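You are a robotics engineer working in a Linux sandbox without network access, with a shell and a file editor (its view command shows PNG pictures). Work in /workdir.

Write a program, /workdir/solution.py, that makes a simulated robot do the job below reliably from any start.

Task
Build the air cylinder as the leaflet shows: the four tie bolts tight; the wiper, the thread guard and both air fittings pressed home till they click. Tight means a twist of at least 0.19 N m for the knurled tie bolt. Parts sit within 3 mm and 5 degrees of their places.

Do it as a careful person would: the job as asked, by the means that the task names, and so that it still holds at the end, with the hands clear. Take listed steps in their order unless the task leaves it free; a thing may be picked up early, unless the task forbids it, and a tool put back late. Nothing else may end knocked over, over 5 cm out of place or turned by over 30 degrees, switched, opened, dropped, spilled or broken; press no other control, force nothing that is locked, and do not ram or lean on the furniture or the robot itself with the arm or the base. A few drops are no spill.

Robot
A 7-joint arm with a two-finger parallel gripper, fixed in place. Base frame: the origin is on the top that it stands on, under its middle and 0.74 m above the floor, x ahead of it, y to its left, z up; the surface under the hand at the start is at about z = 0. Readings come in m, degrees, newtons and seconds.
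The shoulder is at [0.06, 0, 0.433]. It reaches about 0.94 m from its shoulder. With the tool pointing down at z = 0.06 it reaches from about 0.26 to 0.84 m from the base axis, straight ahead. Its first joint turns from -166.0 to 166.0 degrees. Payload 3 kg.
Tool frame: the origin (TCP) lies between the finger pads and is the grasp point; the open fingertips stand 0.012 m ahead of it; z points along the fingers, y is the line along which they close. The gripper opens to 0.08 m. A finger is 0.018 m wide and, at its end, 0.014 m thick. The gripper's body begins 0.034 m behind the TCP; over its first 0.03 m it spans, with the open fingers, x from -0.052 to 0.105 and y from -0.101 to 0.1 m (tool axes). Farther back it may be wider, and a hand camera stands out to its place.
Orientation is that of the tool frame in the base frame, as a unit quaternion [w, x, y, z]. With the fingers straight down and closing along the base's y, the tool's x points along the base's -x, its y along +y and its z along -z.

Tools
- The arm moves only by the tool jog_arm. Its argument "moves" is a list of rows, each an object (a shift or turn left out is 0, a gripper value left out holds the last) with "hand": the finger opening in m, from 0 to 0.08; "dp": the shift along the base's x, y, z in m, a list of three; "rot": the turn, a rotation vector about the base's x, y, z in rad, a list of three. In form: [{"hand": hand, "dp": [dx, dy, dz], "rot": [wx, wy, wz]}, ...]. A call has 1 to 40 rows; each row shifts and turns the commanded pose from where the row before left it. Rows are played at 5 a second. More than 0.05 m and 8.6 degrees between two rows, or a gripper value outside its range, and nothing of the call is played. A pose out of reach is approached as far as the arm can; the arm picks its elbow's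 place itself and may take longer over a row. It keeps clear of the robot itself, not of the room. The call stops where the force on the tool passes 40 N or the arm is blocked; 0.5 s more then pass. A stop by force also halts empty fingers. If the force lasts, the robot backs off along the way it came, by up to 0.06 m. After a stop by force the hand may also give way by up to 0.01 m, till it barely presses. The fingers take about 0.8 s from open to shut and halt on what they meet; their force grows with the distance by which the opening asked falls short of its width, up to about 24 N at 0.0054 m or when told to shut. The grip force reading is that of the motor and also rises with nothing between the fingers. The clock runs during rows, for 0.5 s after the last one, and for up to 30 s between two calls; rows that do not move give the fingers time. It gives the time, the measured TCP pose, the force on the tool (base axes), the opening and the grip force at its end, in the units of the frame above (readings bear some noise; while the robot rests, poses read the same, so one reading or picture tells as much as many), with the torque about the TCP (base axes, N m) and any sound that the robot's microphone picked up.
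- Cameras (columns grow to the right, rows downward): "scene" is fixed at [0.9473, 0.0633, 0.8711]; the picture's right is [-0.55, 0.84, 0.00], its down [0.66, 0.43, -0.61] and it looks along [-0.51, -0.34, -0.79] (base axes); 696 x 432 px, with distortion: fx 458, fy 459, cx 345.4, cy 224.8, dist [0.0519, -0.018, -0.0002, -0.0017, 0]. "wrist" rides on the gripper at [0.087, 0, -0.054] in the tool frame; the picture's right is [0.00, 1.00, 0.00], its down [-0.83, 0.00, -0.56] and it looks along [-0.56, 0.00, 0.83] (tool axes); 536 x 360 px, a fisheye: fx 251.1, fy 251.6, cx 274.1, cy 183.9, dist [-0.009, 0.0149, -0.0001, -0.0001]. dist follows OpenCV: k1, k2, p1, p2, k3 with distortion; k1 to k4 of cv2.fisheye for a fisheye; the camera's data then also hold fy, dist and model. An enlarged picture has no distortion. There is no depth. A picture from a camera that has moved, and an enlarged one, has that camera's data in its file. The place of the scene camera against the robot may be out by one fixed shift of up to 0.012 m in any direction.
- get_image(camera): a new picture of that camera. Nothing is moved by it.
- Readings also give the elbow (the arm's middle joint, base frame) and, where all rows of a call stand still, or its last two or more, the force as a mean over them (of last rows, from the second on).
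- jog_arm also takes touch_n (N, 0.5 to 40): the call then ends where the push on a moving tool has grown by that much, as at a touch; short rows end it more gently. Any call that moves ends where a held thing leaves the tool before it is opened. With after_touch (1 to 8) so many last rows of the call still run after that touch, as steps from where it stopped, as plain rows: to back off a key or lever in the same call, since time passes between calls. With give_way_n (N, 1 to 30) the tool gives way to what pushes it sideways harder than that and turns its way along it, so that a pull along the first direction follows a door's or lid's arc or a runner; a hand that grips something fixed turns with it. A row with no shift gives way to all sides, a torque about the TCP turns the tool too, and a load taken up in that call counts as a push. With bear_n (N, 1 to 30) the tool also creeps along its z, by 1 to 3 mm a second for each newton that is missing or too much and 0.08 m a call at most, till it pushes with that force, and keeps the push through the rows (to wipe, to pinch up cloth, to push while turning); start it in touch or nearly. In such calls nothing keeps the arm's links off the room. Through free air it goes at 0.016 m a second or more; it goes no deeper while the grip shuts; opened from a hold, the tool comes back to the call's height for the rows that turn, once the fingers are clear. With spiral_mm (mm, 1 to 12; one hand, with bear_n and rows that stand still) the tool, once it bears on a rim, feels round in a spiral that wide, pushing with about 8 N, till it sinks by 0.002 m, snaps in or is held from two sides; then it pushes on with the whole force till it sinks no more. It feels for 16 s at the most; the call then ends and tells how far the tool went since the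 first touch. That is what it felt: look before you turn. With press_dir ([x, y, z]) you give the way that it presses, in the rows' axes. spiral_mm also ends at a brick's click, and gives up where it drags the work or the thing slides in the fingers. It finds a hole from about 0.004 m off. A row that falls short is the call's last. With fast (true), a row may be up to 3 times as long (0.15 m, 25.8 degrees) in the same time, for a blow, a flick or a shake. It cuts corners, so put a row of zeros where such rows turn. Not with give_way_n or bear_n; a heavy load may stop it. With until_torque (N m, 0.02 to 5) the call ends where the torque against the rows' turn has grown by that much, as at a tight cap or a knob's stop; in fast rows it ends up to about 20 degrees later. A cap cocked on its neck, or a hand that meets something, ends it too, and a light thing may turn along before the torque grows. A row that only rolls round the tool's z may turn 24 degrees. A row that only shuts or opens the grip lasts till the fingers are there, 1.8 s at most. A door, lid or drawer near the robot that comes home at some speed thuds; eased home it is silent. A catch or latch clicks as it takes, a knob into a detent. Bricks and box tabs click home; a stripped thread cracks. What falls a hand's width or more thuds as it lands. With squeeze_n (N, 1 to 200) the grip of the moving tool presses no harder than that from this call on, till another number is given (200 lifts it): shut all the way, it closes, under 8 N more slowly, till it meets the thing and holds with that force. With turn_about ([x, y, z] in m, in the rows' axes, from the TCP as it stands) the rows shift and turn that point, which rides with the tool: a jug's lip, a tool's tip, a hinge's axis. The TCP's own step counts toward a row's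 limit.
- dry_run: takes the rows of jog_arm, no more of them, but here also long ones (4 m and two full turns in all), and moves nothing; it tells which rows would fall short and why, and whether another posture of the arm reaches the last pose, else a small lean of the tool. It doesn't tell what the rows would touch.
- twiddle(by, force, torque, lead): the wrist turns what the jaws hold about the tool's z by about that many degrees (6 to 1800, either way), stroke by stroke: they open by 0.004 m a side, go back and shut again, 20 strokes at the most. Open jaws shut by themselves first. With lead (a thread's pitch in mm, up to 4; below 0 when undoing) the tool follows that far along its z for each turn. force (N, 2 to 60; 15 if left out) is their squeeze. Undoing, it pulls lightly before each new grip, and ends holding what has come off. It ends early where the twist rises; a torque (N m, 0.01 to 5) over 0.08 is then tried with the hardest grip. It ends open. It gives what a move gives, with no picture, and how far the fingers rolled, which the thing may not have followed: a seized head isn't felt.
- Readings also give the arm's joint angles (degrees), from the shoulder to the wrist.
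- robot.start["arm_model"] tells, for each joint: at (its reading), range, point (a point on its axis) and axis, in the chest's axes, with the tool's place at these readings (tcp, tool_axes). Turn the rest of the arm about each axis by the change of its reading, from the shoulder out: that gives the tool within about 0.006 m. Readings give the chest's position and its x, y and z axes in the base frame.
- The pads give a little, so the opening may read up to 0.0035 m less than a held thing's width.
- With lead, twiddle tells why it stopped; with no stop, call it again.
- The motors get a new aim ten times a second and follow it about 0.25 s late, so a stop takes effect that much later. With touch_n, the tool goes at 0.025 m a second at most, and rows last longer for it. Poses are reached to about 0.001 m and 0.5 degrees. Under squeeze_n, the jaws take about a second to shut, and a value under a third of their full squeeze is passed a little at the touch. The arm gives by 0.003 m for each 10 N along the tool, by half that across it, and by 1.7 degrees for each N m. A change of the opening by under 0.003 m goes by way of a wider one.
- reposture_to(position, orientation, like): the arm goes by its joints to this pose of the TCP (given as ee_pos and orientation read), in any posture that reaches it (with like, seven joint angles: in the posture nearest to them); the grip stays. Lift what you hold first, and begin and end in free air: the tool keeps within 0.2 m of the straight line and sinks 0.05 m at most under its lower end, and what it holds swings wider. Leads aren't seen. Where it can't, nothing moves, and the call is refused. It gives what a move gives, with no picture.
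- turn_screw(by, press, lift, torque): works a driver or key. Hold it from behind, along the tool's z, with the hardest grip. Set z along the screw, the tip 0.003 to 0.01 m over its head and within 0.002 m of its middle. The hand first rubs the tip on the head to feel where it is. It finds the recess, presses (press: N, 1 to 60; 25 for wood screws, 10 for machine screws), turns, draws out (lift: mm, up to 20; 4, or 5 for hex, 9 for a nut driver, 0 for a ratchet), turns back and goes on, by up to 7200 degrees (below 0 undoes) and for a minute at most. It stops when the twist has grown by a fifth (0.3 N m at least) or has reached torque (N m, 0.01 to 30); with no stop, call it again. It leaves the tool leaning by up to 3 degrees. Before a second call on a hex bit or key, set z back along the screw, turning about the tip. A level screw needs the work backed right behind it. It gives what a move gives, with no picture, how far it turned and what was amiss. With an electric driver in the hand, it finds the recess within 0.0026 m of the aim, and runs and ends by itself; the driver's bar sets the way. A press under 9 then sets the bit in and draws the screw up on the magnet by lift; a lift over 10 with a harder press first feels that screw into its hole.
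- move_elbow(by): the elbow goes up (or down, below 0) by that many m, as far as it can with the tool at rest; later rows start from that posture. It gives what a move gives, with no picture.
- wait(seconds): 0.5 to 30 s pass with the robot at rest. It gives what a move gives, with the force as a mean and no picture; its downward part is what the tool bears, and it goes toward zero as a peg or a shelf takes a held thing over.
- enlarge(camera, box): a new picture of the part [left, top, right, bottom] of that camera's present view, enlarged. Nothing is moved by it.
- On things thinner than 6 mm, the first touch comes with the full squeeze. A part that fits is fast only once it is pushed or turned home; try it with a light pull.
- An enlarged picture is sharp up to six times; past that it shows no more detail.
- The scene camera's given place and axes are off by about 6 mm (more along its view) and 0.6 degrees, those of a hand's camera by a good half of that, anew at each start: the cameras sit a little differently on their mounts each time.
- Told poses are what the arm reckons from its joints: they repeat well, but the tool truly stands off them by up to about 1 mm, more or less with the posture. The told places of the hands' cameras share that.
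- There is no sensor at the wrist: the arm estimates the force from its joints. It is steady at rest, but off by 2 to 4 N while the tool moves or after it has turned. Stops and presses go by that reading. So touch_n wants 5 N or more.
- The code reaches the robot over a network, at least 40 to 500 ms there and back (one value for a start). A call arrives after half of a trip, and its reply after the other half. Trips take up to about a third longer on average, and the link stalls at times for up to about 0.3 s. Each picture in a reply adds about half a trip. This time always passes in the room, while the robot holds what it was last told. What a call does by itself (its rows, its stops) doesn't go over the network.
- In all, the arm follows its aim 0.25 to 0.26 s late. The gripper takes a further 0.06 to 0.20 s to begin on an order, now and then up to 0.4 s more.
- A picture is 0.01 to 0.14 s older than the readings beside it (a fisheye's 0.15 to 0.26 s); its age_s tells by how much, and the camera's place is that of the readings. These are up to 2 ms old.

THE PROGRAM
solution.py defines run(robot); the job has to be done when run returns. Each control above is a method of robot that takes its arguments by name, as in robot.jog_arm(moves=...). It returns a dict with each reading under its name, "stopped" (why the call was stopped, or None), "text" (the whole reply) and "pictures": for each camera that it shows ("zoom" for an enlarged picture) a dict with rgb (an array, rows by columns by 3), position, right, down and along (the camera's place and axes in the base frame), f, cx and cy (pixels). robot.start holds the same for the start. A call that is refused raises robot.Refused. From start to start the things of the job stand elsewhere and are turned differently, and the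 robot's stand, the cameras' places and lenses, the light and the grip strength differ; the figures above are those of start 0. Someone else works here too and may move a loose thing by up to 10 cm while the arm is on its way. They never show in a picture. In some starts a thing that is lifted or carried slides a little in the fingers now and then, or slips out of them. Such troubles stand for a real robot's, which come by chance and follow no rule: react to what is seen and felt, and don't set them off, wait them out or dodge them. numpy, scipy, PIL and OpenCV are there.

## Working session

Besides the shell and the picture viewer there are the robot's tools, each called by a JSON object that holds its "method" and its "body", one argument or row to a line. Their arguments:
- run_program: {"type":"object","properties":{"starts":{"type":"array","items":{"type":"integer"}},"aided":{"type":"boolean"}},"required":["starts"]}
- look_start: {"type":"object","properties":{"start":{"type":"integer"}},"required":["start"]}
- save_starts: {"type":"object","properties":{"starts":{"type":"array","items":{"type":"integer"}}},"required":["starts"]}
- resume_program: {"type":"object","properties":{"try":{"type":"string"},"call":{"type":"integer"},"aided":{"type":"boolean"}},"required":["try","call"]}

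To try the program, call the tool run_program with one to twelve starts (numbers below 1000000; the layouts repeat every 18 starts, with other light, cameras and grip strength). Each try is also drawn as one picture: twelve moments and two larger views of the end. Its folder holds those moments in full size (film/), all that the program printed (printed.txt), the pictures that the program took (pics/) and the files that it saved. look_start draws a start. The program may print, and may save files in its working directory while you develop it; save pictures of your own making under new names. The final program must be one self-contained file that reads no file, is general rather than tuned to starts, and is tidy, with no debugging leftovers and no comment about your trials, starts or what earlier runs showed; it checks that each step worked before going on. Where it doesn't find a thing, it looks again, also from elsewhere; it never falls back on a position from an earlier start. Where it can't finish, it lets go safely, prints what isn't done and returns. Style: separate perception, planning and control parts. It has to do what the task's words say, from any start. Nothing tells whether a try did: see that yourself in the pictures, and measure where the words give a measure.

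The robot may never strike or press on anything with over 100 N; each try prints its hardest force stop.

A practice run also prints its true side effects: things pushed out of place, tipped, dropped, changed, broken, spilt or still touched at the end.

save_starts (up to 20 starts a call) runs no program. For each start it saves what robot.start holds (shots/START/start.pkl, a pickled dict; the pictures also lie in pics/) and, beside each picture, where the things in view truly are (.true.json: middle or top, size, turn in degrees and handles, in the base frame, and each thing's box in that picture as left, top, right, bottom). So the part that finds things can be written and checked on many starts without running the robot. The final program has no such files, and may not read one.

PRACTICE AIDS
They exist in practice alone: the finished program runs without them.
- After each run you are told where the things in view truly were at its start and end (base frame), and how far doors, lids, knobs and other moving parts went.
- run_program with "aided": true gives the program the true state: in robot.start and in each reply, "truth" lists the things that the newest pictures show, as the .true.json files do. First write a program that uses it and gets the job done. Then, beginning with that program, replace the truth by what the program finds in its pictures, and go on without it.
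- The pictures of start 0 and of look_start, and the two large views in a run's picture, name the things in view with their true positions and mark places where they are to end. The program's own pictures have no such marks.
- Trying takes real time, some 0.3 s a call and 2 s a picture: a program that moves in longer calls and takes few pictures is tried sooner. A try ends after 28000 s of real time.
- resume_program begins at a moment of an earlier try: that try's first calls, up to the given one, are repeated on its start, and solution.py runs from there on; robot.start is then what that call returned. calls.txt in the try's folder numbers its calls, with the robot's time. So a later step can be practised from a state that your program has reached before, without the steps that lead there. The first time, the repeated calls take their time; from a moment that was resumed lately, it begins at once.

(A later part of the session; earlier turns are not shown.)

```bash
cd /workdir && cat src/a_head.py src/b_shapes.py src/c_parts.py
```

```text
"""Builds the air cylinder of the leaflet with a 7-joint arm, a parallel gripper and a wrist camera.

The file has five parts: geometry helpers, the models of the parts, perception, planning and
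control, and at the end the job itself. Poses are 4 x 4 matrices in the robot's base frame.
Lengths are in metres and angles in degrees, but the drawings of the parts are in millimetres.
"""
import contextlib
import itertools
import re
from dataclasses import dataclass, replace
from functools import cache, cached_property, partial

import cv2
import numpy as np
from scipy import ndimage, optimize, spatial
from scipy.spatial.transform import Rotation

# ======================================================================================
# Geometry
# ======================================================================================

MM = 1e-3
UP = np.array([0.0, 0.0, 1.0])


def unit(v):
    v = np.asarray(v, float)
    return v / np.maximum(np.linalg.norm(v, axis=-1, keepdims=True), 1e-12)


def norm(v):
    return float(np.linalg.norm(v))


def wrap(angle):
    return (angle + 180.0) % 360.0 - 180.0


def frame(axes=None, origin=(0.0, 0.0, 0.0)):
    pose = np.eye(4)
    if axes is not None:
        pose[:3, :3] = axes
    pose[:3, 3] = origin
    return pose


def turn(axis, angle):
    """The rotation matrix for a turn about 'x', 'y' or 'z'."""
    c, s = np.cos(np.radians(angle)), np.sin(np.radians(angle))
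    i, j = {"x": (1, 2), "y": (2, 0), "z": (0, 1)}[axis]
    axes = np.eye(3)
    axes[i, i], axes[i, j], axes[j, i], axes[j, j] = c, -s, s, c
    return axes


def from_rotvec(vector):
    return cv2.Rodrigues(np.asarray(vector, float))[0]


def to_rotvec(axes):
    return Rotation.from_matrix(axes).as_rotvec()


def inverse(pose):
    return frame(pose[:3, :3].T, -pose[:3, :3].T @ pose[:3, 3])


def apply(pose, points):
    return np.asarray(points, float) @ pose[:3, :3].T + pose[:3, 3]


def shifted(pose, shift):
    return frame(pose[:3, :3], pose[:3, 3] + shift)


def raised(pose, height):
    return shifted(pose, height * UP)


def at_height(pose, z):
    return raised(pose, z - pose[2, 3])


def nudged(pose, change, pivot=(0.0, 0.0, 0.0)):
    """The pose shifted by change[:3] and turned by change[3:] about its own point pivot."""
    rotation, centre = from_rotvec(change[3:]), apply(pose, pivot)
    return frame(rotation @ pose[:3, :3], centre + rotation @ (pose[:3, 3] - centre) + change[:3])


def heading(pose):
    return float(np.degrees(np.arctan2(pose[1, 0], pose[0, 0])))


def tilt(pose):
    return float(np.degrees(np.arccos(np.clip(pose[2, 2], -1.0, 1.0))))


def angle_between(a, b):
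    return float(np.degrees(norm(to_rotvec(a[:3, :3] @ b[:3, :3].T))))


def aligning(a, b):
    """The smallest rotation that takes the direction a to b."""
    axis = np.cross(a, b)
    return from_rotvec(unit(axis) * np.arctan2(norm(axis), np.dot(a, b)))


# ======================================================================================
# Models: the shapes of the things on the bench
# ======================================================================================

class Area:
    """A polygon (mm) with a quick test for points that lie well inside it."""

    def __init__(self, corners):
        corners = np.asarray(corners, float)
        self.cell = max(0.05, np.sqrt(np.prod(np.ptp(corners, axis=0))) / 1000)
        self.origin = corners.min(0) - 3 * self.cell
        cells = (corners - self.origin) / self.cell
        mask = np.zeros(cells.max(0).astype(int)[::-1] + 5, np.uint8)
        cv2.fillPoly(mask, [np.round(cells).astype(np.int32)], 1)
        self.mask = cv2.erode(mask, np.ones((5, 5), np.uint8)) > 0

    def contains(self, a, b):
        rows, cols = self.mask.shape
        col = np.clip((a - self.origin[0]) / self.cell + 0.5, 0, cols - 1).astype(np.int32)
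        row = np.clip((b - self.origin[1]) / self.cell + 0.5, 0, rows - 1).astype(np.int32)
        return self.mask[row, col]


def line_samples(a, b, spacing):
    """Rows of point and tangent along a straight edge."""
    a, b = np.asarray(a, float), np.asarray(b, float)
    count = int(round(norm(b - a) / spacing))
    steps = (np.arange(count)[:, None] + 0.5) / max(count, 1)
    return np.c_[a + steps * (b - a), np.tile(unit(b - a), (count, 1))]


class Lathe:
    """A solid of revolution about an upright axis, given by its outline of (radius, height)."""

    def __init__(self, outline, centre=(0.0, 0.0)):
        self.outline = np.array(outline, float)
        self.centre = np.array([*centre, 0.0])
        self.area = Area([(r if r > 0 else -1.0, z) for r, z in outline])

    def contains(self, points):
        radius = np.hypot(points[..., 0] - self.centre[0], points[..., 1] - self.centre[1])
        return self.area.contains(radius, points[..., 2])

    def edges(self, spacing, eye=None):
        """Its circles and, when an eye is given, its flanks as seen from there."""
        rows = []
        for r, z in self.outline[self.outline[:, 0] > 0]:
            a = np.linspace(0, 2 * np.pi, max(12, int(2 * np.pi * r / spacing)), endpoint=False)
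            rows.append(np.c_[r * np.cos(a), r * np.sin(a), z + 0 * a, -np.sin(a), np.cos(a), 0 * a])
        if eye is not None:
            x, y, height = eye - self.centre
            for (r0, z0), (r1, z1) in zip(self.outline[:-1], self.outline[1:]):
                if z1 - z0 < spacing / 2 or min(r0, r1) <= 0:
                    continue
                cosine = (r0 + (r1 - r0) * (height - z0) / (z1 - z0)) / max(np.hypot(x, y), 1e-6)
                for side in (-1, 1) if abs(cosine) < 1 else ():
                    a = np.arctan2(y, x) + side * np.arccos(cosine)
                    c, s = np.cos(a), np.sin(a)
                    rows.append(line_samples((r0 * c, r0 * s, z0), (r1 * c, r1 * s, z1), spacing))
        return np.vstack(rows) + np.r_[self.centre, 0, 0, 0]


class Prism:
    """An upright prism over a polygon."""

    def __init__(self, corners, bottom, top):
        self.corners, self.bottom, self.top = np.array(corners, float), bottom, top
        self.area = Area(corners)

    def contains(self, points):
        level = (points[..., 2] > self.bottom + 0.1) & (points[..., 2] < self.top - 0.1)
        return level & self.area.contains(points[..., 0], points[..., 1])

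    def edges(self, spacing, eye=None):
        rows = []
        for a, b in zip(self.corners, np.roll(self.corners, -1, axis=0)):
            rows += [line_samples((*a, z), (*b, z), spacing) for z in (self.bottom, self.top)]
            rows.append(line_samples((*a, self.bottom), (*a, self.top), spacing))
        return np.vstack(rows)


class Shape:
    """Solids less bores; tells which of its edges an eye can see."""

    SIGHT_STEPS = np.r_[0.3 * 1.35 ** np.arange(10), np.arange(6.0, 60.0, 2.0), np.arange(60.0, 190.0, 3.0)]

    def __init__(self, *solids, bores=(), grain=None, sides=None):
        """sides are the turns that lay it on each of its flat sides, if it is not round."""
        self.solids, self.bores, self.grain, self.sides = solids, bores, grain, sides
        corners = np.vstack([solid.edges(2.0)[:, :3] for solid in solids])
        self.low, self.high = corners.min(0), corners.max(0)
        self.middle = (self.low + self.high) / 2 * MM
        self.reach = float(np.linalg.norm(corners * MM - self.middle, axis=1).max())
        self.radius = float(np.hypot(corners[:, 0], corners[:, 1]).max()) * MM
        self.height = float(self.high[2]) * MM
        self.steps = self.SIGHT_STEPS[self.SIGHT_STEPS < 2 * self.reach / MM]

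    def contains(self, points):
        near = np.all((points > self.low) & (points < self.high), axis=-1)
        chosen = points[near]
        inside = np.any([solid.contains(chosen) for solid in self.solids], axis=0)
        for bore in self.bores:
            inside[inside] = ~bore.contains(chosen[inside])
        near[near] = inside
        return near

    def flipped(self, pose):
        """The pose turned end for end."""
        return pose @ frame(turn("x", 180), (0, 0, self.height))

    @cached_property
    def cloud(self):
        """Points (m) that stand for the shape in tests for clearance."""
        spacing = self.grain or max(5.0, self.reach / MM / 14)
        steps = [np.linspace(a + 0.3, b - 0.3, int((b - a) / spacing) // 2 * 2 + 3) for a, b in zip(self.low, self.high)]
        grid = np.stack(np.meshgrid(*steps), -1)
        inside = self.contains(grid)
        skin = grid[inside & ~ndimage.binary_erosion(inside)]
        return np.vstack([skin, *(solid.edges(spacing)[:, :3] for solid in self.solids)]) * MM

    @cached_property
    def rests(self):
        """The poses in which it can lie on level ground, with its middle over the origin."""
        heights = np.array([-((self.cloud - self.cloud.mean(0)) @ turn("y", angle)[2]).min() for angle in range(181)])
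        stable = np.flatnonzero(heights == ndimage.minimum_filter1d(heights, 21, mode="mirror"))
        poses = [frame(turn(*side)) @ frame(None, -self.middle) for side in self.sides or [("y", angle) for angle in stable]]
        return [raised(pose, -apply(pose, self.cloud)[:, 2].min()) for pose in poses]

    def rims(self, height):
        """Rows of point (mm) and tangent along the level edges near that height (m)."""
        rows = np.vstack([part.edges(self.radius / MM / 10) for part in (*self.solids, *self.bores)])
        rows = rows[(np.abs(rows[:, 2] - height / MM + 0.8) < 0.9) & (rows[:, 5] == 0)]
        return rows[np.linspace(0, len(rows) - 1, 71).astype(int)]

    def visible_edges(self, eye, spacing):
        """Points and tangents of the edges seen from eye, and which of them are outlines."""
        eye, spacing = eye / MM, spacing / MM
        rows = [solid.edges(spacing, eye) for solid in self.solids]
        for bore in self.bores:
            rims = bore.edges(spacing)
            rows.append(rims[rims[:, 2] < bore.outline[:, 1].max()])
        rows = np.vstack(rows)
        sight = unit(eye - rows[:, :3])
        seen = ~self.contains(rows[:, None, :3] + sight[:, None] * self.steps[:, None]).any(1)
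        rows, sight = rows[seen], sight[seen]
        outline = ~self.contains(rows[:, None, :3] - sight[:, None] * self.steps[:7, None]).any(1)
        return rows[:, :3] * MM, rows[:, 3:], outline

    def hides(self, eye, points):
        """Which of the points lie behind this shape as seen from eye (all in its own frame)."""
        sight = unit(eye - points)
        closest = np.einsum("ij,ij->i", self.middle - points, sight)
        hidden = np.linalg.norm(points + sight * closest[:, None] - self.middle, axis=1) < self.reach
        along = closest[hidden, None] + np.arange(-self.reach, self.reach, 1.5 * MM)
        probes = points[hidden, None] + sight[hidden, None] * along[..., None]
        between = (along > 0) & (along < np.linalg.norm(eye - points[hidden], axis=1, keepdims=True))
        hidden[hidden] = (self.contains(probes / MM) & between).any(1)
        return hidden


def box(x0, x1, y0, y1, bottom, top):
    return Prism([(x0, y0), (x1, y0), (x1, y1), (x0, y1)], bottom, top)


def tube(outer, inner, height, bevel):
    """A ring with bevelled rims, or a disc if inner is 0."""
    outside = [(outer - bevel, 0), (outer, bevel), (outer, height - bevel), (outer - bevel, height)]
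    if not inner:
        return Lathe([(0, 0), *outside, (0, height)])
    return Lathe([(inner + bevel, 0), *outside, (inner + bevel, height), (inner, height - bevel), (inner, bevel)])


def drilling(centre, radius, bevel, top, bottom):
    """A countersunk hole into a face at the height top."""
    rim = radius + bevel
    return Lathe([(0, bottom), (radius, bottom), (radius, top - bevel), (rim, top), (rim, top + 1), (0, top + 1)], centre)


BOLT_HOLES = ((34, 34), (-34, -34), (34, -34), (-34, 34))
PORT = (62, 0)
END_CAP = [(44, 16), (44, 39), (39, 44), (-39, 44), (-44, 39), (-44, -39), (-39, -44), (39, -44), (44, -39),
           (44, -16), (80, -16), (80, 16)]


@dataclass(eq=False)
class Kind:
    """A kind of thing. Its own frame has its origin at the foot of its upright axis."""
    name: str
    shape: Shape
    colour: str = None
    face: tuple = (0, 0)  # radius and height (mm) of a circle on the face by which it is known
    level: float = 0.0  # the height (m) of its foot where it is laid out
    symmetry: int = 0  # the turn that leaves its looks the same; 0 for any
    sunk: bool = False  # whether it is laid out in a hole of the block
    reversible: bool = False

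    def handier(self, hold):
        """A reversible part's top is whichever end is nearer to the hand."""
        return self.shape.flipped(hold) if self.reversible and hold[2, 2] > 0 else hold


BASE = Kind("base", Shape(
    Prism(END_CAP, 10, 36),
    bores=[*(drilling(hole, 3.25, 0.95, 36, 15) for hole in BOLT_HOLES), drilling(PORT, 5.15, 0.95, 36, 15),
           drilling((0, 0), 28.8, 1, 36, 27)]), "blue", (36, 36), symmetry=360)
STOP = Kind("yellow end stop", Shape(tube(15, 0, 14, 1.1)), "yellow", (10, 14), reversible=True)
SEAL = Kind("barrel seal", Shape(tube(28.2, 22, 4.4, 0.75)), "black", (25, 4.4), level=0.010, reversible=True)
ROD = Kind("piston rod", Shape(Lathe(
    [(0, 0), (23.2, 0), (24.7, 1.5), (24.7, 3.4), (24.7, 6.6), (24.7, 13.4), (24.7, 16.6), (24.7, 18.5), (23.2, 20),
     (8, 20), (8, 134.1), (6.8, 135.3), (5.8, 135.3), (5.8, 148.5), (4.8, 149.5), (0, 149.5)])), "grey", (17, 20))
SENSOR_RING = Kind("sensor ring", Shape(tube(21, 8.3, 9, 1)), "green", (15, 9), reversible=True)
SPACER = Kind("stroke spacer", Shape(tube(13, 8.3, 18, 1)), "white", (10.7, 18), reversible=True)
BUMPER = Kind("bumper ring", Shape(tube(16, 8.3, 10, 1)), "orange", (12, 10), reversible=True)
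BARREL = Kind("cylinder barrel", Shape(tube(28.5, 25.1, 90, 0.85)), "grey", (26.8, 90), reversible=True)
HEAD = Kind("cylinder head", Shape(
    Prism(END_CAP, 7, 25), Lathe([(0, 0), (23.8, 0), (24.8, 1), (24.8, 7.5), (18, 7.5), (18, 25), (18, 40), (17, 41), (0, 41)]),
    bores=[*(drilling(hole, 3.45, 1.2, 25, 6) for hole in BOLT_HOLES), drilling(PORT, 5.15, 0.95, 25, 10),
           drilling((0, 0), 11.15, 1, 41, -1)],
    sides=[("y", 0), ("y", -90), ("y", 180), ("x", 90), ("x", -90)]), "blue", (32, 25), symmetry=360)
BOLT_THREAD = (2.95, 20)
BOLT = Kind("tie bolt", Shape(Lathe(
    [(0, 0), (1.8, 0), (2.9, 2), BOLT_THREAD, (2.95, 115), (6.3, 115), (6.3, 129.3), (12.4, 129.3), (12.4, 145.3), (0, 145.3)])),
    "black", (8, 145.3), level=0.005, sunk=True)
BUSH = Kind("bronze rod bush", Shape(Lathe(
    [(8.25, 0), (10, 0), (11, 1), (11, 20), (15, 20), (15, 27.4), (14.4, 28), (8.85, 28), (8.25, 27.4)])),
    "bronze", (11.7, 28))
WIPER = Kind("rod wiper", Shape(Lathe(
    [(19, 0), (21.7, 0), (22.25, 0.55), (22.25, 17.15), (21.4, 18), (9.15, 18), (8.5, 17.35), (8.5, 15), (18.3, 15), (18.3, 0.7)])),
    "black", (15, 18))
GUARD = Kind("red thread guard", Shape(Lathe(
    [(0, 16), (6.2, 16), (6.2, 0.95), (7.15, 0), (9.5, 0), (9.5, 18.4), (7.9, 20), (0, 20)])), "red", (5, 20))
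FITTING = Shape(Lathe(
    [(0, 0), (4.15, 0), (5, 0.85), (5, 11), (7.7, 11), (8.5, 11.8), (8.5, 22.2), (7.7, 23), (8.5, 23.8), (8.5, 31.15),
     (7.65, 32), (3.75, 32), (2.9, 31.15), (2.9, 23.85), (0, 23.85)]))
YELLOW_FITTING = Kind("yellow air fitting", FITTING, "yellow", (5.7, 32), level=0.029, sunk=True)
GREEN_FITTING = Kind("green air fitting", FITTING, "green", (5.7, 32), level=0.029, sunk=True)

FIXTURE = Kind("fixture", Shape(box(-64, 89, -94, 94, 0, 10), box(-12, 12, 44, 75, 10, 24), box(-12, 12, -75, -44, 10, 24)))
BLOCK = Kind("bolt block", Shape(box(-115, 115, -50, 50, 0, 40)), "wood", (20, 40), symmetry=180)
SEAL_REST = Kind("seal rest", Shape(box(-40, 40, -20, 20, 0, 3), box(-40, 40, 12, 20, 3, 10), box(-40, 40, -20, -12, 3, 10)),
                 "white", (10, 10), symmetry=180)
LEAFLET = Kind("leaflet", Shape(box(-303, 0, -215, 215, -2, 0)))
LEAFLET_LEAN = 60
WALL = Kind("wall", Shape(box(-1, 0, -450, 450, 0, 700)))
STAND = Kind("robot's stand", Shape(
    box(-205, 147, -127, 217, 66, 101), Lathe([(0, 100), (30, 100), (30, 800), (0, 800)], (-160, 180)),
    Lathe([(0, 100), (106, 100), (106, 130), (106, 155), (106, 180), (106, 205), (88, 290), (88, 350), (75, 420), (0, 420)],
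          (60, 0)), grain=12))
FINGER = Shape(box(-9.7, 9.7, 0, 15.5, -7, 12.7), box(-11.5, 11.5, 0, 22, -17, -6), box(-12, 12, 0, 27, -34, -16))
PAD_MIDDLE = (0, 0, 0.006)


@dataclass
class Step:
    """One part of the leaflet: where it goes and how it is handled. Lengths are in mm."""
    kind: Kind
    mate: Kind  # what it is aimed by
    seat: tuple  # where its foot comes to rest, in the mate's frame
    width: float  # its width where it is gripped
    grip: tuple  # the heights on it of the fingertips and of the top of the gripped stretch
    gates: tuple  # the heights over its seat at which it meets a rim
    pitches: tuple = (0,)  # leans of the hand with which it can be put in, the best first
    release: float = 0.0  # the height over its seat below which the hand cannot follow it
    slack: float = 1.8  # how far short of that it may stop
    headroom: float = 22.0  # how far over the first rim it is aimed
    overhang: float = 0.0  # how far ahead of the pads' middle it is held
    skew: float = 0.0  # how far from square to its axis it is gripped, when it lies on its side
    centre: tuple = (0, 0)  # how far from its axis it is gripped
    yaw: float = 0.0
    clicks: bool = False


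STEPS = (
    Step(STOP, BASE, (0, 0, 22.3), 30, (10, 14), (5,), release=4.5, slack=2.5),
    Step(SEAL, BASE, (0, 0, 27.3), 56.4, (1.7, 4.4), (9,), release=7.5, slack=2.5),
    Step(ROD, BASE, (0, 0, 36), 16, (112, 134), (0,)),
    Step(SENSOR_RING, ROD, (0, 0, 20.3), 42, (2, 9), (115.3,), release=87, slack=15),
    Step(SPACER, ROD, (0, 0, 29.5), 26, (7, 18), (106.3,), release=73, slack=15),
    Step(BUMPER, ROD, (0, 0, 47.5), 32, (2, 10), (88.3,), release=60, slack=15),
    Step(BARREL, BASE, (0, 0, 31.6), 57, (66, 90), (33.4, 24.4, 4.4), pitches=(-52, -48, -60), slack=2.2),
    Step(HEAD, BASE, (0, 0, 114.8), 36, (31, 41), (57, 7), yaw=90),
    *(Step(BOLT, HEAD, (*hole, -84.3), 24.8, (132.5, 145), (109.3, 5.7)) for hole in BOLT_HOLES),
    Step(BUSH, HEAD, (0, 0, 21), 30, (21.5, 28), (36, 20)),
    Step(WIPER, HEAD, (0, 0, 35), 44, (4, 18), (6.5,), clicks=True),
    Step(GUARD, HEAD, (0, 0, 57.1), 19, (6, 20), (13.6,), clicks=True),
    Step(YELLOW_FITTING, HEAD, (*PORT, 14), 17, (17, 32), (11,), clicks=True),
    Step(GREEN_FITTING, BASE, (*PORT, 25), 17, (19, 32), (11,), pitches=(-57, -63, -69, -45), headroom=10, overhang=4.5, clicks=True),
)
BOLT_TRAVEL = 6.08  # mm of thread from where a bolt comes to rest in its hole to where it is tight
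BOLT_PITCH = 1.0
BOLT_SINK = 0.95
```

```bash
cd /workdir && cat src/k_arm.py src/l_handler.py
```

```text
# ======================================================================================
# Control
# ======================================================================================

class Setback(Exception):
    """A step did not go as planned."""


class Hindered(Setback):
    """The arm could not go where it was sent."""


class Slipped(Setback):
    """The held part has left the hand."""


class Arm:
    """The arm's moves and its last readings. Its joints stick a little, so moves are reckoned
    from the commanded pose (aim) and not from the measured one."""

    STILL = {"rot": [0.0, 0.0, 0.0]}
    SHUT = 0.0025

    def __init__(self, robot):
        self.robot, self.kinematics = robot, Kinematics(robot.start)
        self.gripped = 0.0  # the width of what the fingers have closed on
        self.clicks = 0  # how many catches were heard to take, less those that were heard to give way
        self.note(robot.start)

    def note(self, reply, aim=None, at_rest=False):
        """Takes in a reply. Returns why the call was stopped, or None."""
        self.reply, self.at_rest = reply, at_rest
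        self.pose, self.joints, self.opening = tool_of(reply), np.array(reply["joint angles"]), reply["opening"]
        self.aim = self.pose if aim is None or reply["stopped"] else aim
        for sounds in re.findall(r"^heard.*", reply["text"], re.MULTILINE):
            self.clicks += sounds.count("click") + sounds.count("snap") - sounds.count("pop")
        if self.gripped and self.opening < max(self.gripped - 5 * MM, self.SHUT):
            self.gripped = 0.0
            raise Slipped("it slipped out of the fingers")
        return reply["stopped"]

    @property
    def stance(self):
        return Stance(self.aim, self.joints)

    def rest(self):
        if not self.at_rest:
            self.note(self.robot.wait(seconds=0.5), self.aim, True)

    def path(self, poses, hand=None, **options):
        """Goes through the poses, five a second. Returns why it was stopped, or None."""
        poses = [self.aim, *poses]
        rows = [{"dp": (b - a)[:3, 3].tolist(), "rot": to_rotvec(b[:3, :3] @ a[:3, :3].T).tolist()} for a, b in zip(poses, poses[1:])]
        if hand is not None:
            rows[0]["hand"] = float(hand)
        try:
            stopped = self.note(self.robot.jog_arm(moves=[*rows, self.STILL], **options), poses[-1], True)
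        except self.robot.Refused as refusal:
            raise Hindered(f"the move was refused ({refusal})") from None
        if stopped and "on the row's line" in stopped:
            way = unit(poses[-1][:3, 3] - poses[0][:3, 3])
            self.aim = shifted(poses[-1], way * (way @ (self.pose - poses[-1])[:3, 3]))
        return stopped

    def line(self, goal, speed=0.2, **options):
        """Moves straight to goal. Returns why it was stopped, or None."""
        change = np.r_[(goal - self.aim)[:3, 3], to_rotvec(goal[:3, :3] @ self.aim[:3, :3].T)]
        count = int(np.clip(np.ceil(max(norm(change[:3]) / (0.2 * speed), norm(change[3:]) / 0.1)), 1, 39))
        return self.path([nudged(self.aim, change * row / count) for row in range(1, count + 1)], **options)

    def move(self, goal, speed=0.2, **options):
        """Moves straight to goal through free air."""
        self.expect(goal, self.line(goal, min(speed, 0.12) if self.gripped else speed, **options))

    def swing(self, stance):
        """Goes by the joints; a swing that is refused as too wide is made in halves."""
        orientation = np.roll(Rotation.from_matrix(stance.pose[:3, :3]).as_quat(), 1)
        try:
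            reply = self.robot.reposture_to(
                position=stance.pose[:3, 3].tolist(), orientation=orientation.tolist(), like=stance.joints.tolist())
        except self.robot.Refused as refusal:
            if np.abs(stance.joints - self.joints).max() < 20:
                raise Hindered(f"the arm found no way ({refusal})") from None
            self.swing_to((self.joints + stance.joints) / 2)
            self.swing(stance)
        else:
            self.expect(stance.pose, self.note(reply, stance.pose))

    def swing_to(self, joints):
        self.swing(Stance(self.kinematics.forward(joints)[0], joints))

    def expect(self, pose, stopped):
        if stopped and "left the tool" in stopped:
            raise Slipped("it has left the fingers")
        if stopped or norm(pose[:3, 3] - self.pose[:3, 3]) > 0.012:
            self.aim = self.pose
            raise Hindered(f"the arm fell short ({stopped or 'out of reach'})")

    def lower(self, goal, rims):
        """Sinks to goal till it touches, slowly where it passes rims (heights over goal)."""
        height, heights = self.aim[2, 3] - goal[2, 3], []
        while height > 0 or not heights:
            free = min((height - rim - 0.003 for rim in rims if height > rim - 0.0025), default=1.0)
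            height = max(height - np.clip(free, 0.0015, 0.045), 0.0)
            heights.append(height)
        return self.path([raised(goal, height) for height in heights], touch_n=7)

    def press(self, depth, force):
        """Pushes straight down, slowly, by depth or till the push has grown by force."""
        return self.line(raised(self.aim, -depth), 0.005, touch_n=force)

    def open_hand(self, opening):
        self.gripped = 0.0
        self.note(self.robot.jog_arm(moves=[{"hand": float(opening)}, self.STILL]), self.aim, True)

    def shut_hand(self):
        self.open_hand(0.0)
        self.gripped = self.opening if self.opening >= self.SHUT else 0.0

    def unwind(self):
        """Rolls the hand away from its stops, since near them the elbow strays aside."""
        wound = self.joints[6] - self.kinematics.limits[6].mean()
        if abs(wound) > 100:
            self.move(self.aim @ frame(turn("z", -0.8 * wound)))

    def screw(self, angle, torque):
        """Turns the bolt between the fingers by angle at most, with the hardest grip, so that the pads do not
        slip before the twist is felt. Returns how far they turned, and the twist (N m) at which they
        stopped: 0 if the bolt still runs freely, None if something else stopped them."""
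        opening = self.opening
        stopped = self.note(self.robot.twiddle(by=float(angle), force=60, torque=torque, lead=BOLT_PITCH))
        rolled = self.reply.get("fingers rolled", 0.0)
        if self.opening < opening - 4 * MM:
            self.open_hand(opening)
        if not stopped:
            return rolled, 0.0
        if slip := re.search(r"at about ([\d.]+) N m", stopped):
            return rolled, float(slip[1])
        return rolled, torque if "twist" in stopped else None


def favouring(items, test):
    """First the items that pass the test, then the others."""
    others = []
    for item in items:
        if test(item):
            yield item
        else:
            others.append(item)
    yield from others


def has_moved(before, after):
    return after is not None and (before is None or norm(after[:3, 3] - before[:3, 3]) > 0.012)


class Handler:
    """Travelling, looking, gripping and letting go."""

    CLEAR_HEIGHT = 0.205
    SCANT = 0.04, 0.006  # the least height and air of a route

    def __init__(self, robot):
        self.arm, self.camera, self.bench = Arm(robot), Camera(robot), Bench()
        self.held, self.hold, self.grip_used = None, None, None
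        self.target, self.spoilt = self.arm.pose, []

    def space(self, *without, **options):
        load = (self.held.kind.shape, self.hold) if self.held else None
        return Space(self.arm.kinematics, self.bench.bodies(self.held, *without), self.arm.opening, load, **options)

    def is_unspoilt(self, stance):
        """Whether the stance differs from all those with which something has gone wrong."""
        return all(norm((stance.pose - pose)[:3, 3]) > 0.04 or angle_between(stance.pose, pose) > 22 for pose in self.spoilt)

    def set_out(self, space, stances, floor=None):
        """Goes to the top of the way down to the first stance that has a route; returns that way."""
        drawn_up = space.kinematics.upright(self.arm.joints)
        if not space.route(self.arm.stance, [Stance(space.kinematics.forward(drawn_up)[0], drawn_up)], *self.SCANT):
            self.withdraw()
            self.arm.line(raised(self.arm.aim, 0.06), touch_n=10)
        goals, again = itertools.tee(itertools.islice(favouring(stances, self.is_unspoilt), 12))
        route = (space.route(self.arm.stance, goals, floor or self.bench.floor(self.held), Space.FREE_AIR)
                 or space.route(self.arm.stance, again, *self.SCANT))
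        if route is None:
            return None
        up, vias, down = route
        self.rise(space, up)
        self.target = down[-1].pose
        for joints in vias:
            self.arm.swing_to(joints)
        self.arm.swing(down[0])
        return down

    def follow(self, way):
        for stance in (way or ())[1:]:
            self.arm.move(stance.pose)
        return bool(way)

    def rise(self, space, way):
        """Follows a way up. Where the arm gets in its own way, the hand is first taken to where it has more room."""
        try:
            return self.follow(way)
        except Hindered:
            here, point = self.arm.stance, self.arm.pose[:3, 3]
            step = np.copysign(0.06, Space.EASY_REACH - space.kinematics.distance(point))
            aside = shifted(here.pose, step * turn("z", space.kinematics.bearing(point))[:, 0])
            if space.gap(here) > 0.01 and space.line_is_clear(here, Stance(aside, here.joints)):
                self.arm.line(aside, touch_n=10)
            raise

    def go_to(self, space, stances, floor=None):
        return self.follow(self.set_out(space, stances, floor))

    def withdraw(self):
        """Lifts the hand above all parts."""
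        space = self.space()
        if not self.rise(space, space.way_up(self.arm.stance, self.CLEAR_HEIGHT)):
            self.arm.line(self.arm.aim @ frame(None, (0, 0, -0.04)), touch_n=10)

    def ready_hand(self, step):
        if abs(self.arm.opening - opening_for(step)) > 2 * MM:
            self.withdraw()
            self.arm.open_hand(opening_for(step))

    def look(self, point, radius):
        self.arm.rest()
        view = self.camera.take(self.arm.pose, self.arm.opening, point, radius)
        if self.held:
            self.held.pose = view.tool @ self.hold
        return view

    def visit(self, point, distance, floor=None, **options):
        space, floor = self.space(), floor or self.bench.floor()
        return self.go_to(space, space.viewpoints(self.camera.mount, point, distance, floor, self.arm.joints, **options), floor)

    def find_base(self):
        """Looks down from where the hand is, and then round about."""
        above = at_height(self.arm.pose, 0.42)
        self.arm.line(above)
        bearing = self.arm.kinematics.bearing(above[:3, 3])
        for yaw, pitch in ((0, -15), (0, 10), (90, 10), (180, 10), (-90, 10)):
            stance = self.space().stance(tool_pose(above[:3, 3], bearing + yaw, pitch))
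            if stance:
                self.arm.swing(stance)
                if self.bench.find_base(self.look(apply(stance.pose, (-0.07, 0, 0.4)), 0.32)):
                    return
        raise Setback("the base was not found")

    def calibrate(self):
        """Learns the camera's mount and the base's pose from views of the base from all sides."""
        base, sightings = self.bench.base, []
        bearing = self.arm.kinematics.bearing(base.middle)
        for yaw, distance in ((-90, 0.24), (0, 0.24), (90, 0.24), (180, 0.24), (135, 0.34), (-45, 0.34),
                              (45, 0.28), (150, 0.28), (-70, 0.28)):
            if self.visit(base.middle, distance, yaws=[bearing + yaw]):
                view = self.look(base.middle, 0.085)
                guesses = [slide(view, BASE.shape, raised(base.pose, z * MM), 0.018) for z in (-6, -2, 2, 6)]
                fit = fit_base(view, max(guesses, key=lambda guess: guess.support).pose)
                if fit.support > 0.5:
                    sightings.append((view, fit.pose))
            if len(sightings) == 6:
                break
        if len(sightings) < 3:
            raise Setback("the base was not seen clearly enough to calibrate the camera")
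        pose, spread = self.camera.calibrate(sightings)
        dbg('calibrated', len(sightings), spread / MM, pose[:3, 3] / MM, heading(pose))
        self.bench.set_base(pose)
        if spread > MM:
            raise Setback("the views of the base disagree")

    def find_leaflet(self):
        for yaw in (180, 160, 200):
            middle = self.bench.leaflet.middle
            if self.visit(middle, 0.42, 0.28, yaws=[heading(self.bench.base.pose) + yaw]):
                if self.bench.find_leaflet(self.look(middle, 0.35)):
                    return

    def overviews(self):
        """Yields wide views that cover the bench between them."""
        kinematics = self.arm.kinematics
        for x, y in ((-0.09, 0), (-0.09, 0.32), (0.16, 0.32), (0.16, 0), (0.16, -0.32), (-0.09, -0.32)):
            point = apply(self.bench.base.pose, (x, y, 0))
            point += max(0.27 - kinematics.distance(point), 0) * turn("z", kinematics.bearing(point))[:, 0]
            if self.visit(point, 0.5, 0.25):
                yield self.look(point, 0.26)

    def views_round(self, point, distance, radius, blockers=()):
        """Yields views of a point from two sides."""
        yaws = np.arange(0, 360, 30)
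        for _ in range(2):
            if any(self.visit(point, distance + more, yaws=yaws, blockers=blockers) for more in (0, 0.07, 0.14, 0.21)):
                yaws = tool_yaw(self.arm.aim) + np.arange(90, 271, 30)
                yield self.look(point, radius)

    def seek(self, thing):
        """Looks for a thing round where it last was, and then all over the bench."""
        nearby = self.views_round(thing.middle * (1, 1, 0.5), 0.36, 0.17) if thing.pose is not None else ()
        best = Fit(None)
        for view in itertools.chain(nearby, self.overviews()):
            self.bench.notice(view)
            if thing.support:
                return
            for fit in self.bench.search_astray(view, thing)[:1] if thing.astray else ():
                dbg('candidate', fit.support, fit.evidence, tilt(fit.pose))
                best = max(best, self.pinpoint(thing, fit, view), key=lambda fit: fit.support)
            if best.support > CLEAR_FIT:
                break
        if best.support < FAIR_FIT:
            thing.astray = True
            raise Setback("it was not found")
        thing.adopt(best)

    def pinpoint(self, thing, guess, *wide):
        """Makes out from close by whether a thing that is astray lies where it is guessed to, and how."""
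        shape, others = thing.kind.shape, self.bench.bodies(thing)
        views = [*self.views_round(apply(guess.pose, shape.middle), 0.24, shape.reach + 0.03, others), *wide][:2]
        fits = [triangulate(pair, shape, fit.pose, others) for pair in itertools.permutations(views) if pair
                for fit in (guess, *self.bench.search_astray(pair[0], thing)[:2])]
        dbg('pinpoint', guess.pose[:3, 3] / MM, [(round(tilt(fit.pose)), round(float(fit.support), 2), round(fit.evidence)) for fit in fits])
        return max(fits, key=lambda fit: fit.evidence, default=Fit(None))

    def approach(self, step, thing, way):
        """Looks whether anything has been moved, and then follows the way down to close before
        the thing. Returns the pose at which to grip."""
        before = [part.pose for part in self.bench.parts]
        self.bench.notice(self.look(thing.middle, 0.2))
        if not thing.support or any(has_moved(pose, part.pose) for pose, part in zip(before, self.bench.parts)):
            raise Setback("something has been moved")
        self.follow(way)
        fit = self.bench.fit(self.look(thing.middle, thing.kind.shape.reach + 0.008), thing, thing.pose, 0.005)
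        dbg('close look', fit.support, (fit.pose - thing.pose)[:3, 3] / MM, tilt(fit.pose), 'pitch', tool_pitch(self.arm.aim))
        if fit.support < WEAK_FIT:
            thing.support = 0.0
            self.spoilt.append(self.target)
            raise Setback("it is not where it was seen")
        aim = self.arm.aim
        planned, grasp = (grasp_pose(step, pose, tool_yaw(aim), tool_pitch(aim)) for pose in (thing.pose, fit.pose))
        thing.pose = fit.pose
        self.arm.move(shifted(grasp, 0.8 * (aim - planned)[:3, 3]))
        return grasp

    def grip(self, step, thing, grasp):
        """Grips the thing and lifts it free."""
        arm = self.arm
        thing.support = 0.0
        arm.move(grasp, touch_n=8)
        arm.shut_hand()
        if not -4.5 < arm.opening / MM - step.width < 1.5:
            arm.open_hand(opening_for(step))
            raise Setback("the fingers did not close on it")
        hold = inverse(arm.pose) @ thing.pose
        hold[1, 3] -= apply(hold, np.r_[step.centre, np.mean(step.grip)] * MM)[1]
        self.held, self.hold, self.grip_used = thing, thing.kind.handier(hold), step
        arm.move(raised(arm.aim, lift_for(thing.kind)), 0.06)
        if thing.astray:
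            self.withdraw()
            self.measure_hold(swivel=96)

    def measure_hold(self, swivel=18):
        """Looks how the part sits between the fingers."""
        shape = self.held.kind.shape
        view = self.look(apply(self.arm.pose @ self.hold, shape.middle), shape.reach * (1 + swivel / 180))
        fit = (fit_held_bolt if self.held.kind is BOLT else fit_held)(view, shape, self.hold, self.bench.bodies(self.held), swivel)
        dbg('hold', fit.support, *([(inverse(view.tool) @ fit.pose - self.hold)[:3, 3] / MM, pitch_of(inverse(view.tool) @ fit.pose)] if fit.pose is not None else ['NO THREAD']))
        if fit.support > WEAK_FIT:
            self.hold, self.held.pose = inverse(view.tool) @ fit.pose, fit.pose

    def let_go(self):
        """Opens the fingers, and notes that the part has yet to be seen again."""
        self.arm.open_hand(np.clip(self.arm.opening + 0.007, 0.02, 0.08))
        self.held.pose, self.held.support, self.held.astray = self.arm.pose @ self.hold, 0.0, True
        self.held = None

    def set_down(self):
        """Puts the held part down on a free patch of the table."""
        space = self.space()
        spot = free_spot(space, self.bench.base.pose, self.arm.pose[:3, 3])
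        stances = set_downs(space, STEPS[self.bench.parts.index(self.held)], self.hold, spot, self.arm.joints)
        if not self.go_to(space, filter(None, (space.beside(low, 0.015 * UP) for low in stances))):
            raise Setback("there is no way to put it down")
        self.arm.lower(raised(self.arm.aim, -0.018), [0.003])
        dbg('set down', spot / MM, 'pitch', tool_pitch(self.arm.pose), tilt(self.arm.pose @ self.hold))
        thing, known = self.held, not self.held.astray
        self.let_go()
        if known and tilt(thing.pose) < 5 and not thing.kind.level:
            thing.pose = frame(turn("z", heading(thing.pose)), thing.pose[:3, 3] * (1, 1, 0))
            thing.support, thing.astray = FAIR_FIT, False
```

```bash
cd /workdir && cat src/m_job.py
```

```text
# ======================================================================================
# The job
# ======================================================================================

class Job(Handler):
    """The steps of the leaflet, each checked and, where it went wrong, tried again."""

    ATTEMPTS = 12
    NUDGES = np.array([(0, 0, 0), (0, 0, 0), (1.2, 0, 0), (-1.2, 0, 0), (0, 1.2, 0), (0, -1.2, 0)]) * MM
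    TIGHT, TORQUE = 0.19, 0.25
    STEADY_FOLD = 168  # with the elbow bent farther, the hand sways as it turns

    def __init__(self, robot):
        super().__init__(robot)
        self.tightened = False

    def seat_of(self, step, mate=None):
        mate = self.bench.thing(step.mate).pose if mate is None else mate
        return mate @ frame(turn("z", step.yaw), np.array(step.seat) * MM)

    def hover_of(self, step):
        """The height over its seat from which a part is lowered."""
        rod = self.bench.thing(ROD)
        if not rod.loose and step.seat[:2] == (0, 0):
            return rod.pose[2, 3] + ROD.shape.height + 0.014 - self.seat_of(step)[2, 3]
        return (step.gates[0] + step.headroom) * MM

    def hovers(self, step, thing, hold):
        """Stances from which a part that is held like that can be lowered into its place."""
        space = Space(self.arm.kinematics, self.bench.bodies(thing), step.width * MM + 0.006)
        lowest = (step.release + step.slack / 2) * MM
        for stance in placings(space, step.kind, raised(self.seat_of(step), lowest), hold, self.arm.joints):
            hover = space.beside(stance, (self.hover_of(step) - lowest) * UP)
            if hover and space.hand_gap(hover.pose) > min(space.hand_gap(stance.pose) - 0.5 * MM, 0):
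                yield hover

    def sight_seat(self, step):
        """The seat as it appears from the arm's present posture."""
        mate = self.bench.thing(step.mate)
        view = self.look(mate.middle, mate.kind.shape.reach)
        if mate.kind is ROD:
            self.bench.keep_track(view, mate)
        freedom = freedom_of((0.001, 0.001, 0.0005), (0, 0, 0.5 if mate.kind.symmetry else 0))
        fit = refine([view], mate.kind.shape, mate.pose, freedom, self.bench.bodies(mate), windows=(4, 3, 2, 1.5, 1))
        dbg('mate', fit.support, fit.share, (fit.pose - mate.pose)[:3, 3] / MM, wrap(heading(fit.pose) - heading(mate.pose)))
        return self.seat_of(step, fit.pose if fit.support > FAIR_FIT else None)

    def pick_ups(self, step, thing, *without):
        """Stances just before a grasp of the part; first those with which it is best taken and put in."""
        space, emptied = (Space(self.arm.kinematics, self.bench.bodies(*without, *more), opening_for(step)) for more in ((), (thing,)))
        strains = {}

        def hold_of(grasp):
            return step.kind.handier(inverse(grasp.pose) @ thing.pose)

        def whole_strain(grasp):
            key = round(pitch_of(hold_of(grasp))), round(tool_yaw(grasp.pose)) * bool(step.kind.symmetry)
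            if key not in strains:
                strains[key] = next((hover.strain for hover in self.hovers(step, thing, hold_of(grasp))), 5 * CONTORTED)
            return grasp.strain + effort(self.arm.joints, grasp.joints) / 2 + strains[key]

        clear = [grasp for grasp in grasps(emptied, step, thing.pose, self.arm.joints) if space.hand_gap(grasp.pose) > 0]
        for grasp in sorted(clear, key=whole_strain):
            laden = Space(self.arm.kinematics, self.bench.bodies(thing, *without), step.width * MM, (step.kind.shape, hold_of(grasp)))
            before, after = standoff(space, emptied, thing, grasp), laden.beside(grasp, lift_for(step.kind) * UP)
            if before and after and space.way_up(before, self.bench.floor()) and laden.way_up(after, self.bench.floor(thing)):
                yield before

    def pick_up(self, step, thing):
        """Picks the part up. Tells whether there was a way to."""
        self.ready_hand(step)
        way = self.set_out(self.space(), self.pick_ups(step, thing))
        if way:
            self.grip(step, thing, self.approach(step, thing, way))
        return bool(way)

    def fetch(self, step, thing):
        """Picks the part up, if need be with a makeshift grip; or else another one that stands in the way."""
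        if not thing.support:
            self.seek(thing)
        grips = grips_for(step, thing.pose)
        if any(self.pick_up(grip, thing) for grip in grips):
            return
        others = [(way, other) for way, other in zip(STEPS, self.bench.parts) if other.loose and other.support and other is not thing]
        for way, other in sorted(others, key=lambda pair: norm(pair[1].middle - thing.middle) + pair[1].kind.sunk):
            if any(any(self.pick_ups(grip, thing, other)) for grip in grips[:2]) and self.pick_up(way, other):
                return
        thing.support = 0.0
        raise Setback("it is out of the hand's reach")

    def insert(self, step, thing):
        """Lowers the held part into its place; where it catches, lifts it and aims anew, unless it is stuck fast."""
        arm, hover = self.arm, self.hover_of(step)
        for nudge in self.NUDGES:
            self.measure_hold()
            seat = self.sight_seat(step)
            if not thing.kind.symmetry:
                seat = frame(aligning(thing.pose[:3, 2], UP) @ thing.pose[:3, :3], seat[:3, 3])
            goal = shifted(seat @ inverse(self.hold), turn("z", tool_yaw(arm.aim)) @ nudge)
            arm.move(raised(goal, hover - 0.004), 0.05)
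            if self.sink(step, goal):
                return
            dbg('CAUGHT')
            if arm.press(-0.008, 15) or arm.line(raised(goal, hover), 0.025, touch_n=15):
                return
        raise Hindered("it did not go in")

    def sink(self, step, goal):
        """Lowers the hand toward goal. Tells whether the part got deep enough and, if it should, clicked."""
        arm, clicks, bottom = self.arm, self.arm.clicks, (step.release or -4) * MM
        enough = (step.gates[-1] - 3 if step.clicks else step.release + step.slack) * MM

        def is_deep():
            dbg('down', (arm.pose - goal)[:3, 3] / MM)
            return (arm.pose - goal)[2, 3] < enough or arm.clicks > clicks

        for _ in range(len(step.gates) + 1):
            arm.lower(raised(goal, bottom), np.array([*step.gates, step.release]) * MM - bottom)
            if is_deep() or arm.press(0.008, 13):
                break
        if not is_deep():
            return False
        for force in (12, 20, 30) if step.clicks else ():
            arm.press(0.012, force)
            dbg('pressed', force, (arm.pose - goal)[:3, 3] / MM, arm.clicks - clicks)
            if arm.clicks > clicks:
                arm.press(0.003, 10)
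                dbg('home', (arm.pose - goal)[:3, 3] / MM)
            if arm.clicks > clicks:
                return True
        return not step.clicks

    def inspect(self, step, thing, proud=0.0, reach=0.005):
        """Looks for a part on the axis of its seat, within reach of standing that proud; for the rod, which
        nothing guides, beside that axis. Returns how far it does stand proud, or None if it is not seen there."""
        seat, shape = self.seat_of(step), thing.kind.shape
        expected, top = raised(seat, proud), min(shape.height, 0.05)
        view = self.look(apply(expected, (*shape.middle[:2], shape.height - top / 2)), np.hypot(shape.radius, top / 2) + reach + 0.003)
        fit = self.bench.fit(view, thing, seat, 0.008) if step.kind is ROD else self.bench.fit_height(view, thing, expected, reach)
        dbg('seated', fit.support, fit.share, (fit.pose - seat)[:3, 3] / MM, fit.pose[2, 3] / MM, wrap(heading(fit.pose) - heading(seat)))
        vivid = thing.kind.colour in ("yellow", "green", "red", "blue")
        if fit.support < WEAK_FIT or fit.share < 0.25 or (vivid and not self.bench.has_colour(view, thing.kind, fit.pose)):
            return None
        thing.adopt(fit)
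        return (fit.pose - seat)[2, 3]

    def is_seated(self, step, thing):
        """Looks from where the hand is and, in doubt, from more sides."""
        seat = self.seat_of(step)
        self.inspect(step, thing)
        for yaws in (range(0, 180, 30), range(180, 360, 30)):
            if not thing.is_at(seat) and self.visit(apply(seat, thing.kind.shape.middle), 0.2, yaws=yaws):
                seat = self.sight_seat(step) if step.mate is ROD else seat
                self.inspect(step, thing, 0.008, 0.012)
        if not thing.is_at(seat):
            fit = self.pinpoint(thing, Fit(thing.pose if thing.support else raised(seat, 2 * MM)))
            if fit.support > max(FAIR_FIT, thing.support):
                thing.adopt(fit)
        return thing.is_at(seat)

    def tamp(self, step):
        """Pats a part that was dropped into the base's pocket with the fingertips, so that it falls flat."""
        arm, spot = self.arm, apply(self.bench.base.pose, (0, 0, BASE.shape.height + PAD[:, 2].max()))
        self.withdraw()
        arm.open_hand(2 * (step.kind.face[0] - 7) * MM)
        yaw, space = tool_yaw(arm.aim), self.space(self.bench.thing(step.kind))
        for aside in (90, 0):
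            poses = [(tool_pose(spot + 0.025 * UP, yaw + aside + half_turn), 0) for half_turn in (0, 180)]
            if self.go_to(space, best_stances(space, poses, arm.joints)):
                arm.lower(raised(arm.aim, -0.026), [0.001, 0.006])

    def fit_part(self, step, thing):
        """One attempt to bring a part into its place, unless it was lost over that place and has fallen in."""
        seat = self.seat_of(step)
        lost_there = thing.astray and not (self.held or thing.support) and thing.is_over(seat)
        if not (lost_there and self.is_seated(step, thing)) or step.clicks:
            self.bring(step, thing)
            self.put_in(step, thing)
        thing.pose, thing.loose = at_height(thing.pose, seat[2, 3]), False

    def bring(self, step, thing):
        """Carries the part to over its place."""
        if not self.held:
            self.fetch(step, thing)
        if self.grip_used is not step:
            self.set_down()
            raise Setback("it, or a part in its way, first had to be moved")
        if len(self.spoilt) % 3 == 2 or not self.go_to(self.space(), self.hovers(step, thing, self.hold)):
            self.set_down()
            raise Hindered("it needs a new grip")

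    def put_in(self, step, thing):
        """Puts the part in, lets go, and makes sure that it has clicked or is seen to sit there."""
        clicks = self.arm.clicks
        with contextlib.suppress(Slipped):
            self.insert(step, thing)
        self.let_go()
        if step.clicks:
            if self.arm.clicks <= clicks:
                raise Setback("it has not clicked")
            thing.adopt(Fit(self.seat_of(step), CLEAR_FIT))
        elif not self.is_seated(step, thing):
            if step.kind not in (STOP, SEAL):
                raise Setback("it does not sit in its place")
            self.tamp(step)
            thing.support = 0.0
            raise Setback("it did not lie flat in its place")

    def reach_over(self, step, thing):
        """Brings the open hand to just above a part that is in its place."""
        self.ready_hand(step)
        space, without = self.space(), self.space(thing, fold=self.STEADY_FOLD)
        stances = grasps(without, step, thing.pose, self.arm.joints, pitches=[0])
        if not self.go_to(space, filter(None, (standoff(space, without, thing, stance) for stance in stances))):
            raise Setback("it is out of the hand's reach")

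    def centre_rod(self):
        """The barrel only goes over a piston that stands in the middle of the base."""
        arm, rod = self.arm, self.bench.thing(ROD)
        step = STEPS[self.bench.parts.index(rod)]

        def offset():
            return (rod.pose - self.seat_of(step))[:3, 3] * (1, 1, 0)

        for _ in range(3):
            if norm(offset()) > 1.5 * MM:
                self.reach_over(step, rod)
                self.inspect(step, rod)
                arm.move(grasp_pose(step, rod.pose, tool_yaw(arm.aim), 0), touch_n=8)
                arm.open_hand(0.0)
                arm.line(shifted(arm.aim, 2 * MM * UP - offset()), 0.01)
                arm.press(0.004, 6)
                arm.open_hand(opening_for(step))
                self.inspect(step, rod)

    def turn_bolt(self, step, bolt, upto):
        """Turns a bolt on till it has run upto mm down its thread, or till it is tight.
        Returns how far it was turned, and the twist at which it stopped or else 0."""
        arm, turned, twist = self.arm, 0.0, 0.0
        angle = (upto - bolt.run) / BOLT_PITCH * 360
        while twist == 0 and turned < angle - 10:
            self.reach_over(step, bolt)
            seat = self.sight_seat(step)
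            arm.move(grasp_pose(step, raised(seat, -BOLT_SINK * bolt.run * MM), tool_yaw(arm.aim), 0), touch_n=8)
            rolled, twist = arm.screw(min(angle - turned, 1800), self.TORQUE)
            turned, bolt.run = turned + max(rolled, 30), min(bolt.run + rolled / 360 * BOLT_PITCH, BOLT_TRAVEL)
            bolt.pose = raised(seat, -BOLT_SINK * bolt.run * MM)
            dbg('turned', rolled, bolt.run, twist)
            arm.unwind()
            arm.move(at_height(arm.aim, self.CLEAR_HEIGHT + 0.015))
        if twist is None:
            raise Hindered("the hand was stopped while turning it")
        return turned, twist

    def tighten(self):
        """Brings two opposite bolts down together, so that the head stays level, then the other two;
        and since each bolt eases its neighbours, goes round till none of them gives any more."""
        bolts = [(step, thing) for step, thing in zip(STEPS, self.bench.parts) if step.kind is BOLT]
        for (step, bolt), short in zip(bolts, (0.3, 0.1)):
            self.persist("running a tie bolt down", self.turn_bolt, step, bolt, BOLT_TRAVEL - short)
        for _ in range(4):
            if max(self.persist("tightening a tie bolt", self.tighten_bolt, step, bolt) for step, bolt in bolts) < 60:
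                break
        self.tightened = True

    def tighten_bolt(self, step, bolt):
        """A bolt is tight when it takes the twist and has come all the way down. Returns how far it was turned."""
        turned, twist = self.turn_bolt(step, bolt, 2 * BOLT_TRAVEL)
        proud = self.inspect(step, bolt, -BOLT_TRAVEL * MM / 2)
        if proud is not None:
            bolt.run = np.clip(-proud / MM / BOLT_SINK, 0, BOLT_TRAVEL)
        if twist < self.TIGHT or bolt.run < BOLT_TRAVEL - 2:
            raise Hindered("it is not tight yet")
        return turned

    def prepare(self):
        self.find_base()
        self.calibrate()
        self.find_leaflet()
        for view in self.overviews():
            self.bench.notice(view, 0.8)

    def persist(self, name, action, *arguments):
        """Repeats an action till it goes through without a setback."""
        self.spoilt = []
        for attempt in range(1, self.ATTEMPTS + 1):
            try:
                return action(*arguments)
            except Setback as setback:
                dbg('SETBACK', setback)
                print(f"{name}: {setback}")
                if isinstance(setback, Hindered):
                    self.spoilt.append(self.target)
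                if self.held and not self.arm.gripped:
                    self.let_go()
                self.bench.settle()
                if attempt == self.ATTEMPTS:
                    raise

    def do(self, index):
        step, thing = STEPS[index], self.bench.parts[index]
        if step.kind is BARREL:
            self.persist("centring the piston rod", self.centre_rod)
        if step.kind is BUSH:
            self.tighten()
            dbg('=====', 'bush proper')
        self.persist(thing.kind.name, self.fit_part, step, thing)

    def stand_clear(self):
        """Puts down whatever is still held, and takes the hand away."""
        if self.held:
            self.set_down()
        self.withdraw()

    def run(self):
        done = 0
        try:
            self.persist("looking round", self.prepare)
            while done < len(STEPS):
                self.do(done)
                done += 1
            print("The cylinder is built.")
        except Setback:
            left = [step.kind.name for step in STEPS[done:]]
            print("Not fitted:", ", ".join(left) + ("; the tie bolts are not all tight." if not self.tightened else "."))
        with contextlib.suppress(Setback):
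            self.persist("standing clear", self.stand_clear)


def run(robot):
    Job(robot).run()
```

```bash
cd /workdir && ls runs | tail -14 && grep -n -B12 -A6 "SETBACK" runs/027_start185/printed.txt | cut -c1-260 | head -120
```

```text
026_start178
026_start179
027_start180
027_start181
027_start182
027_start183
027_start184
027_start185
027_start186
027_start187
027_start188
027_start191
027_start200
027_start204
```

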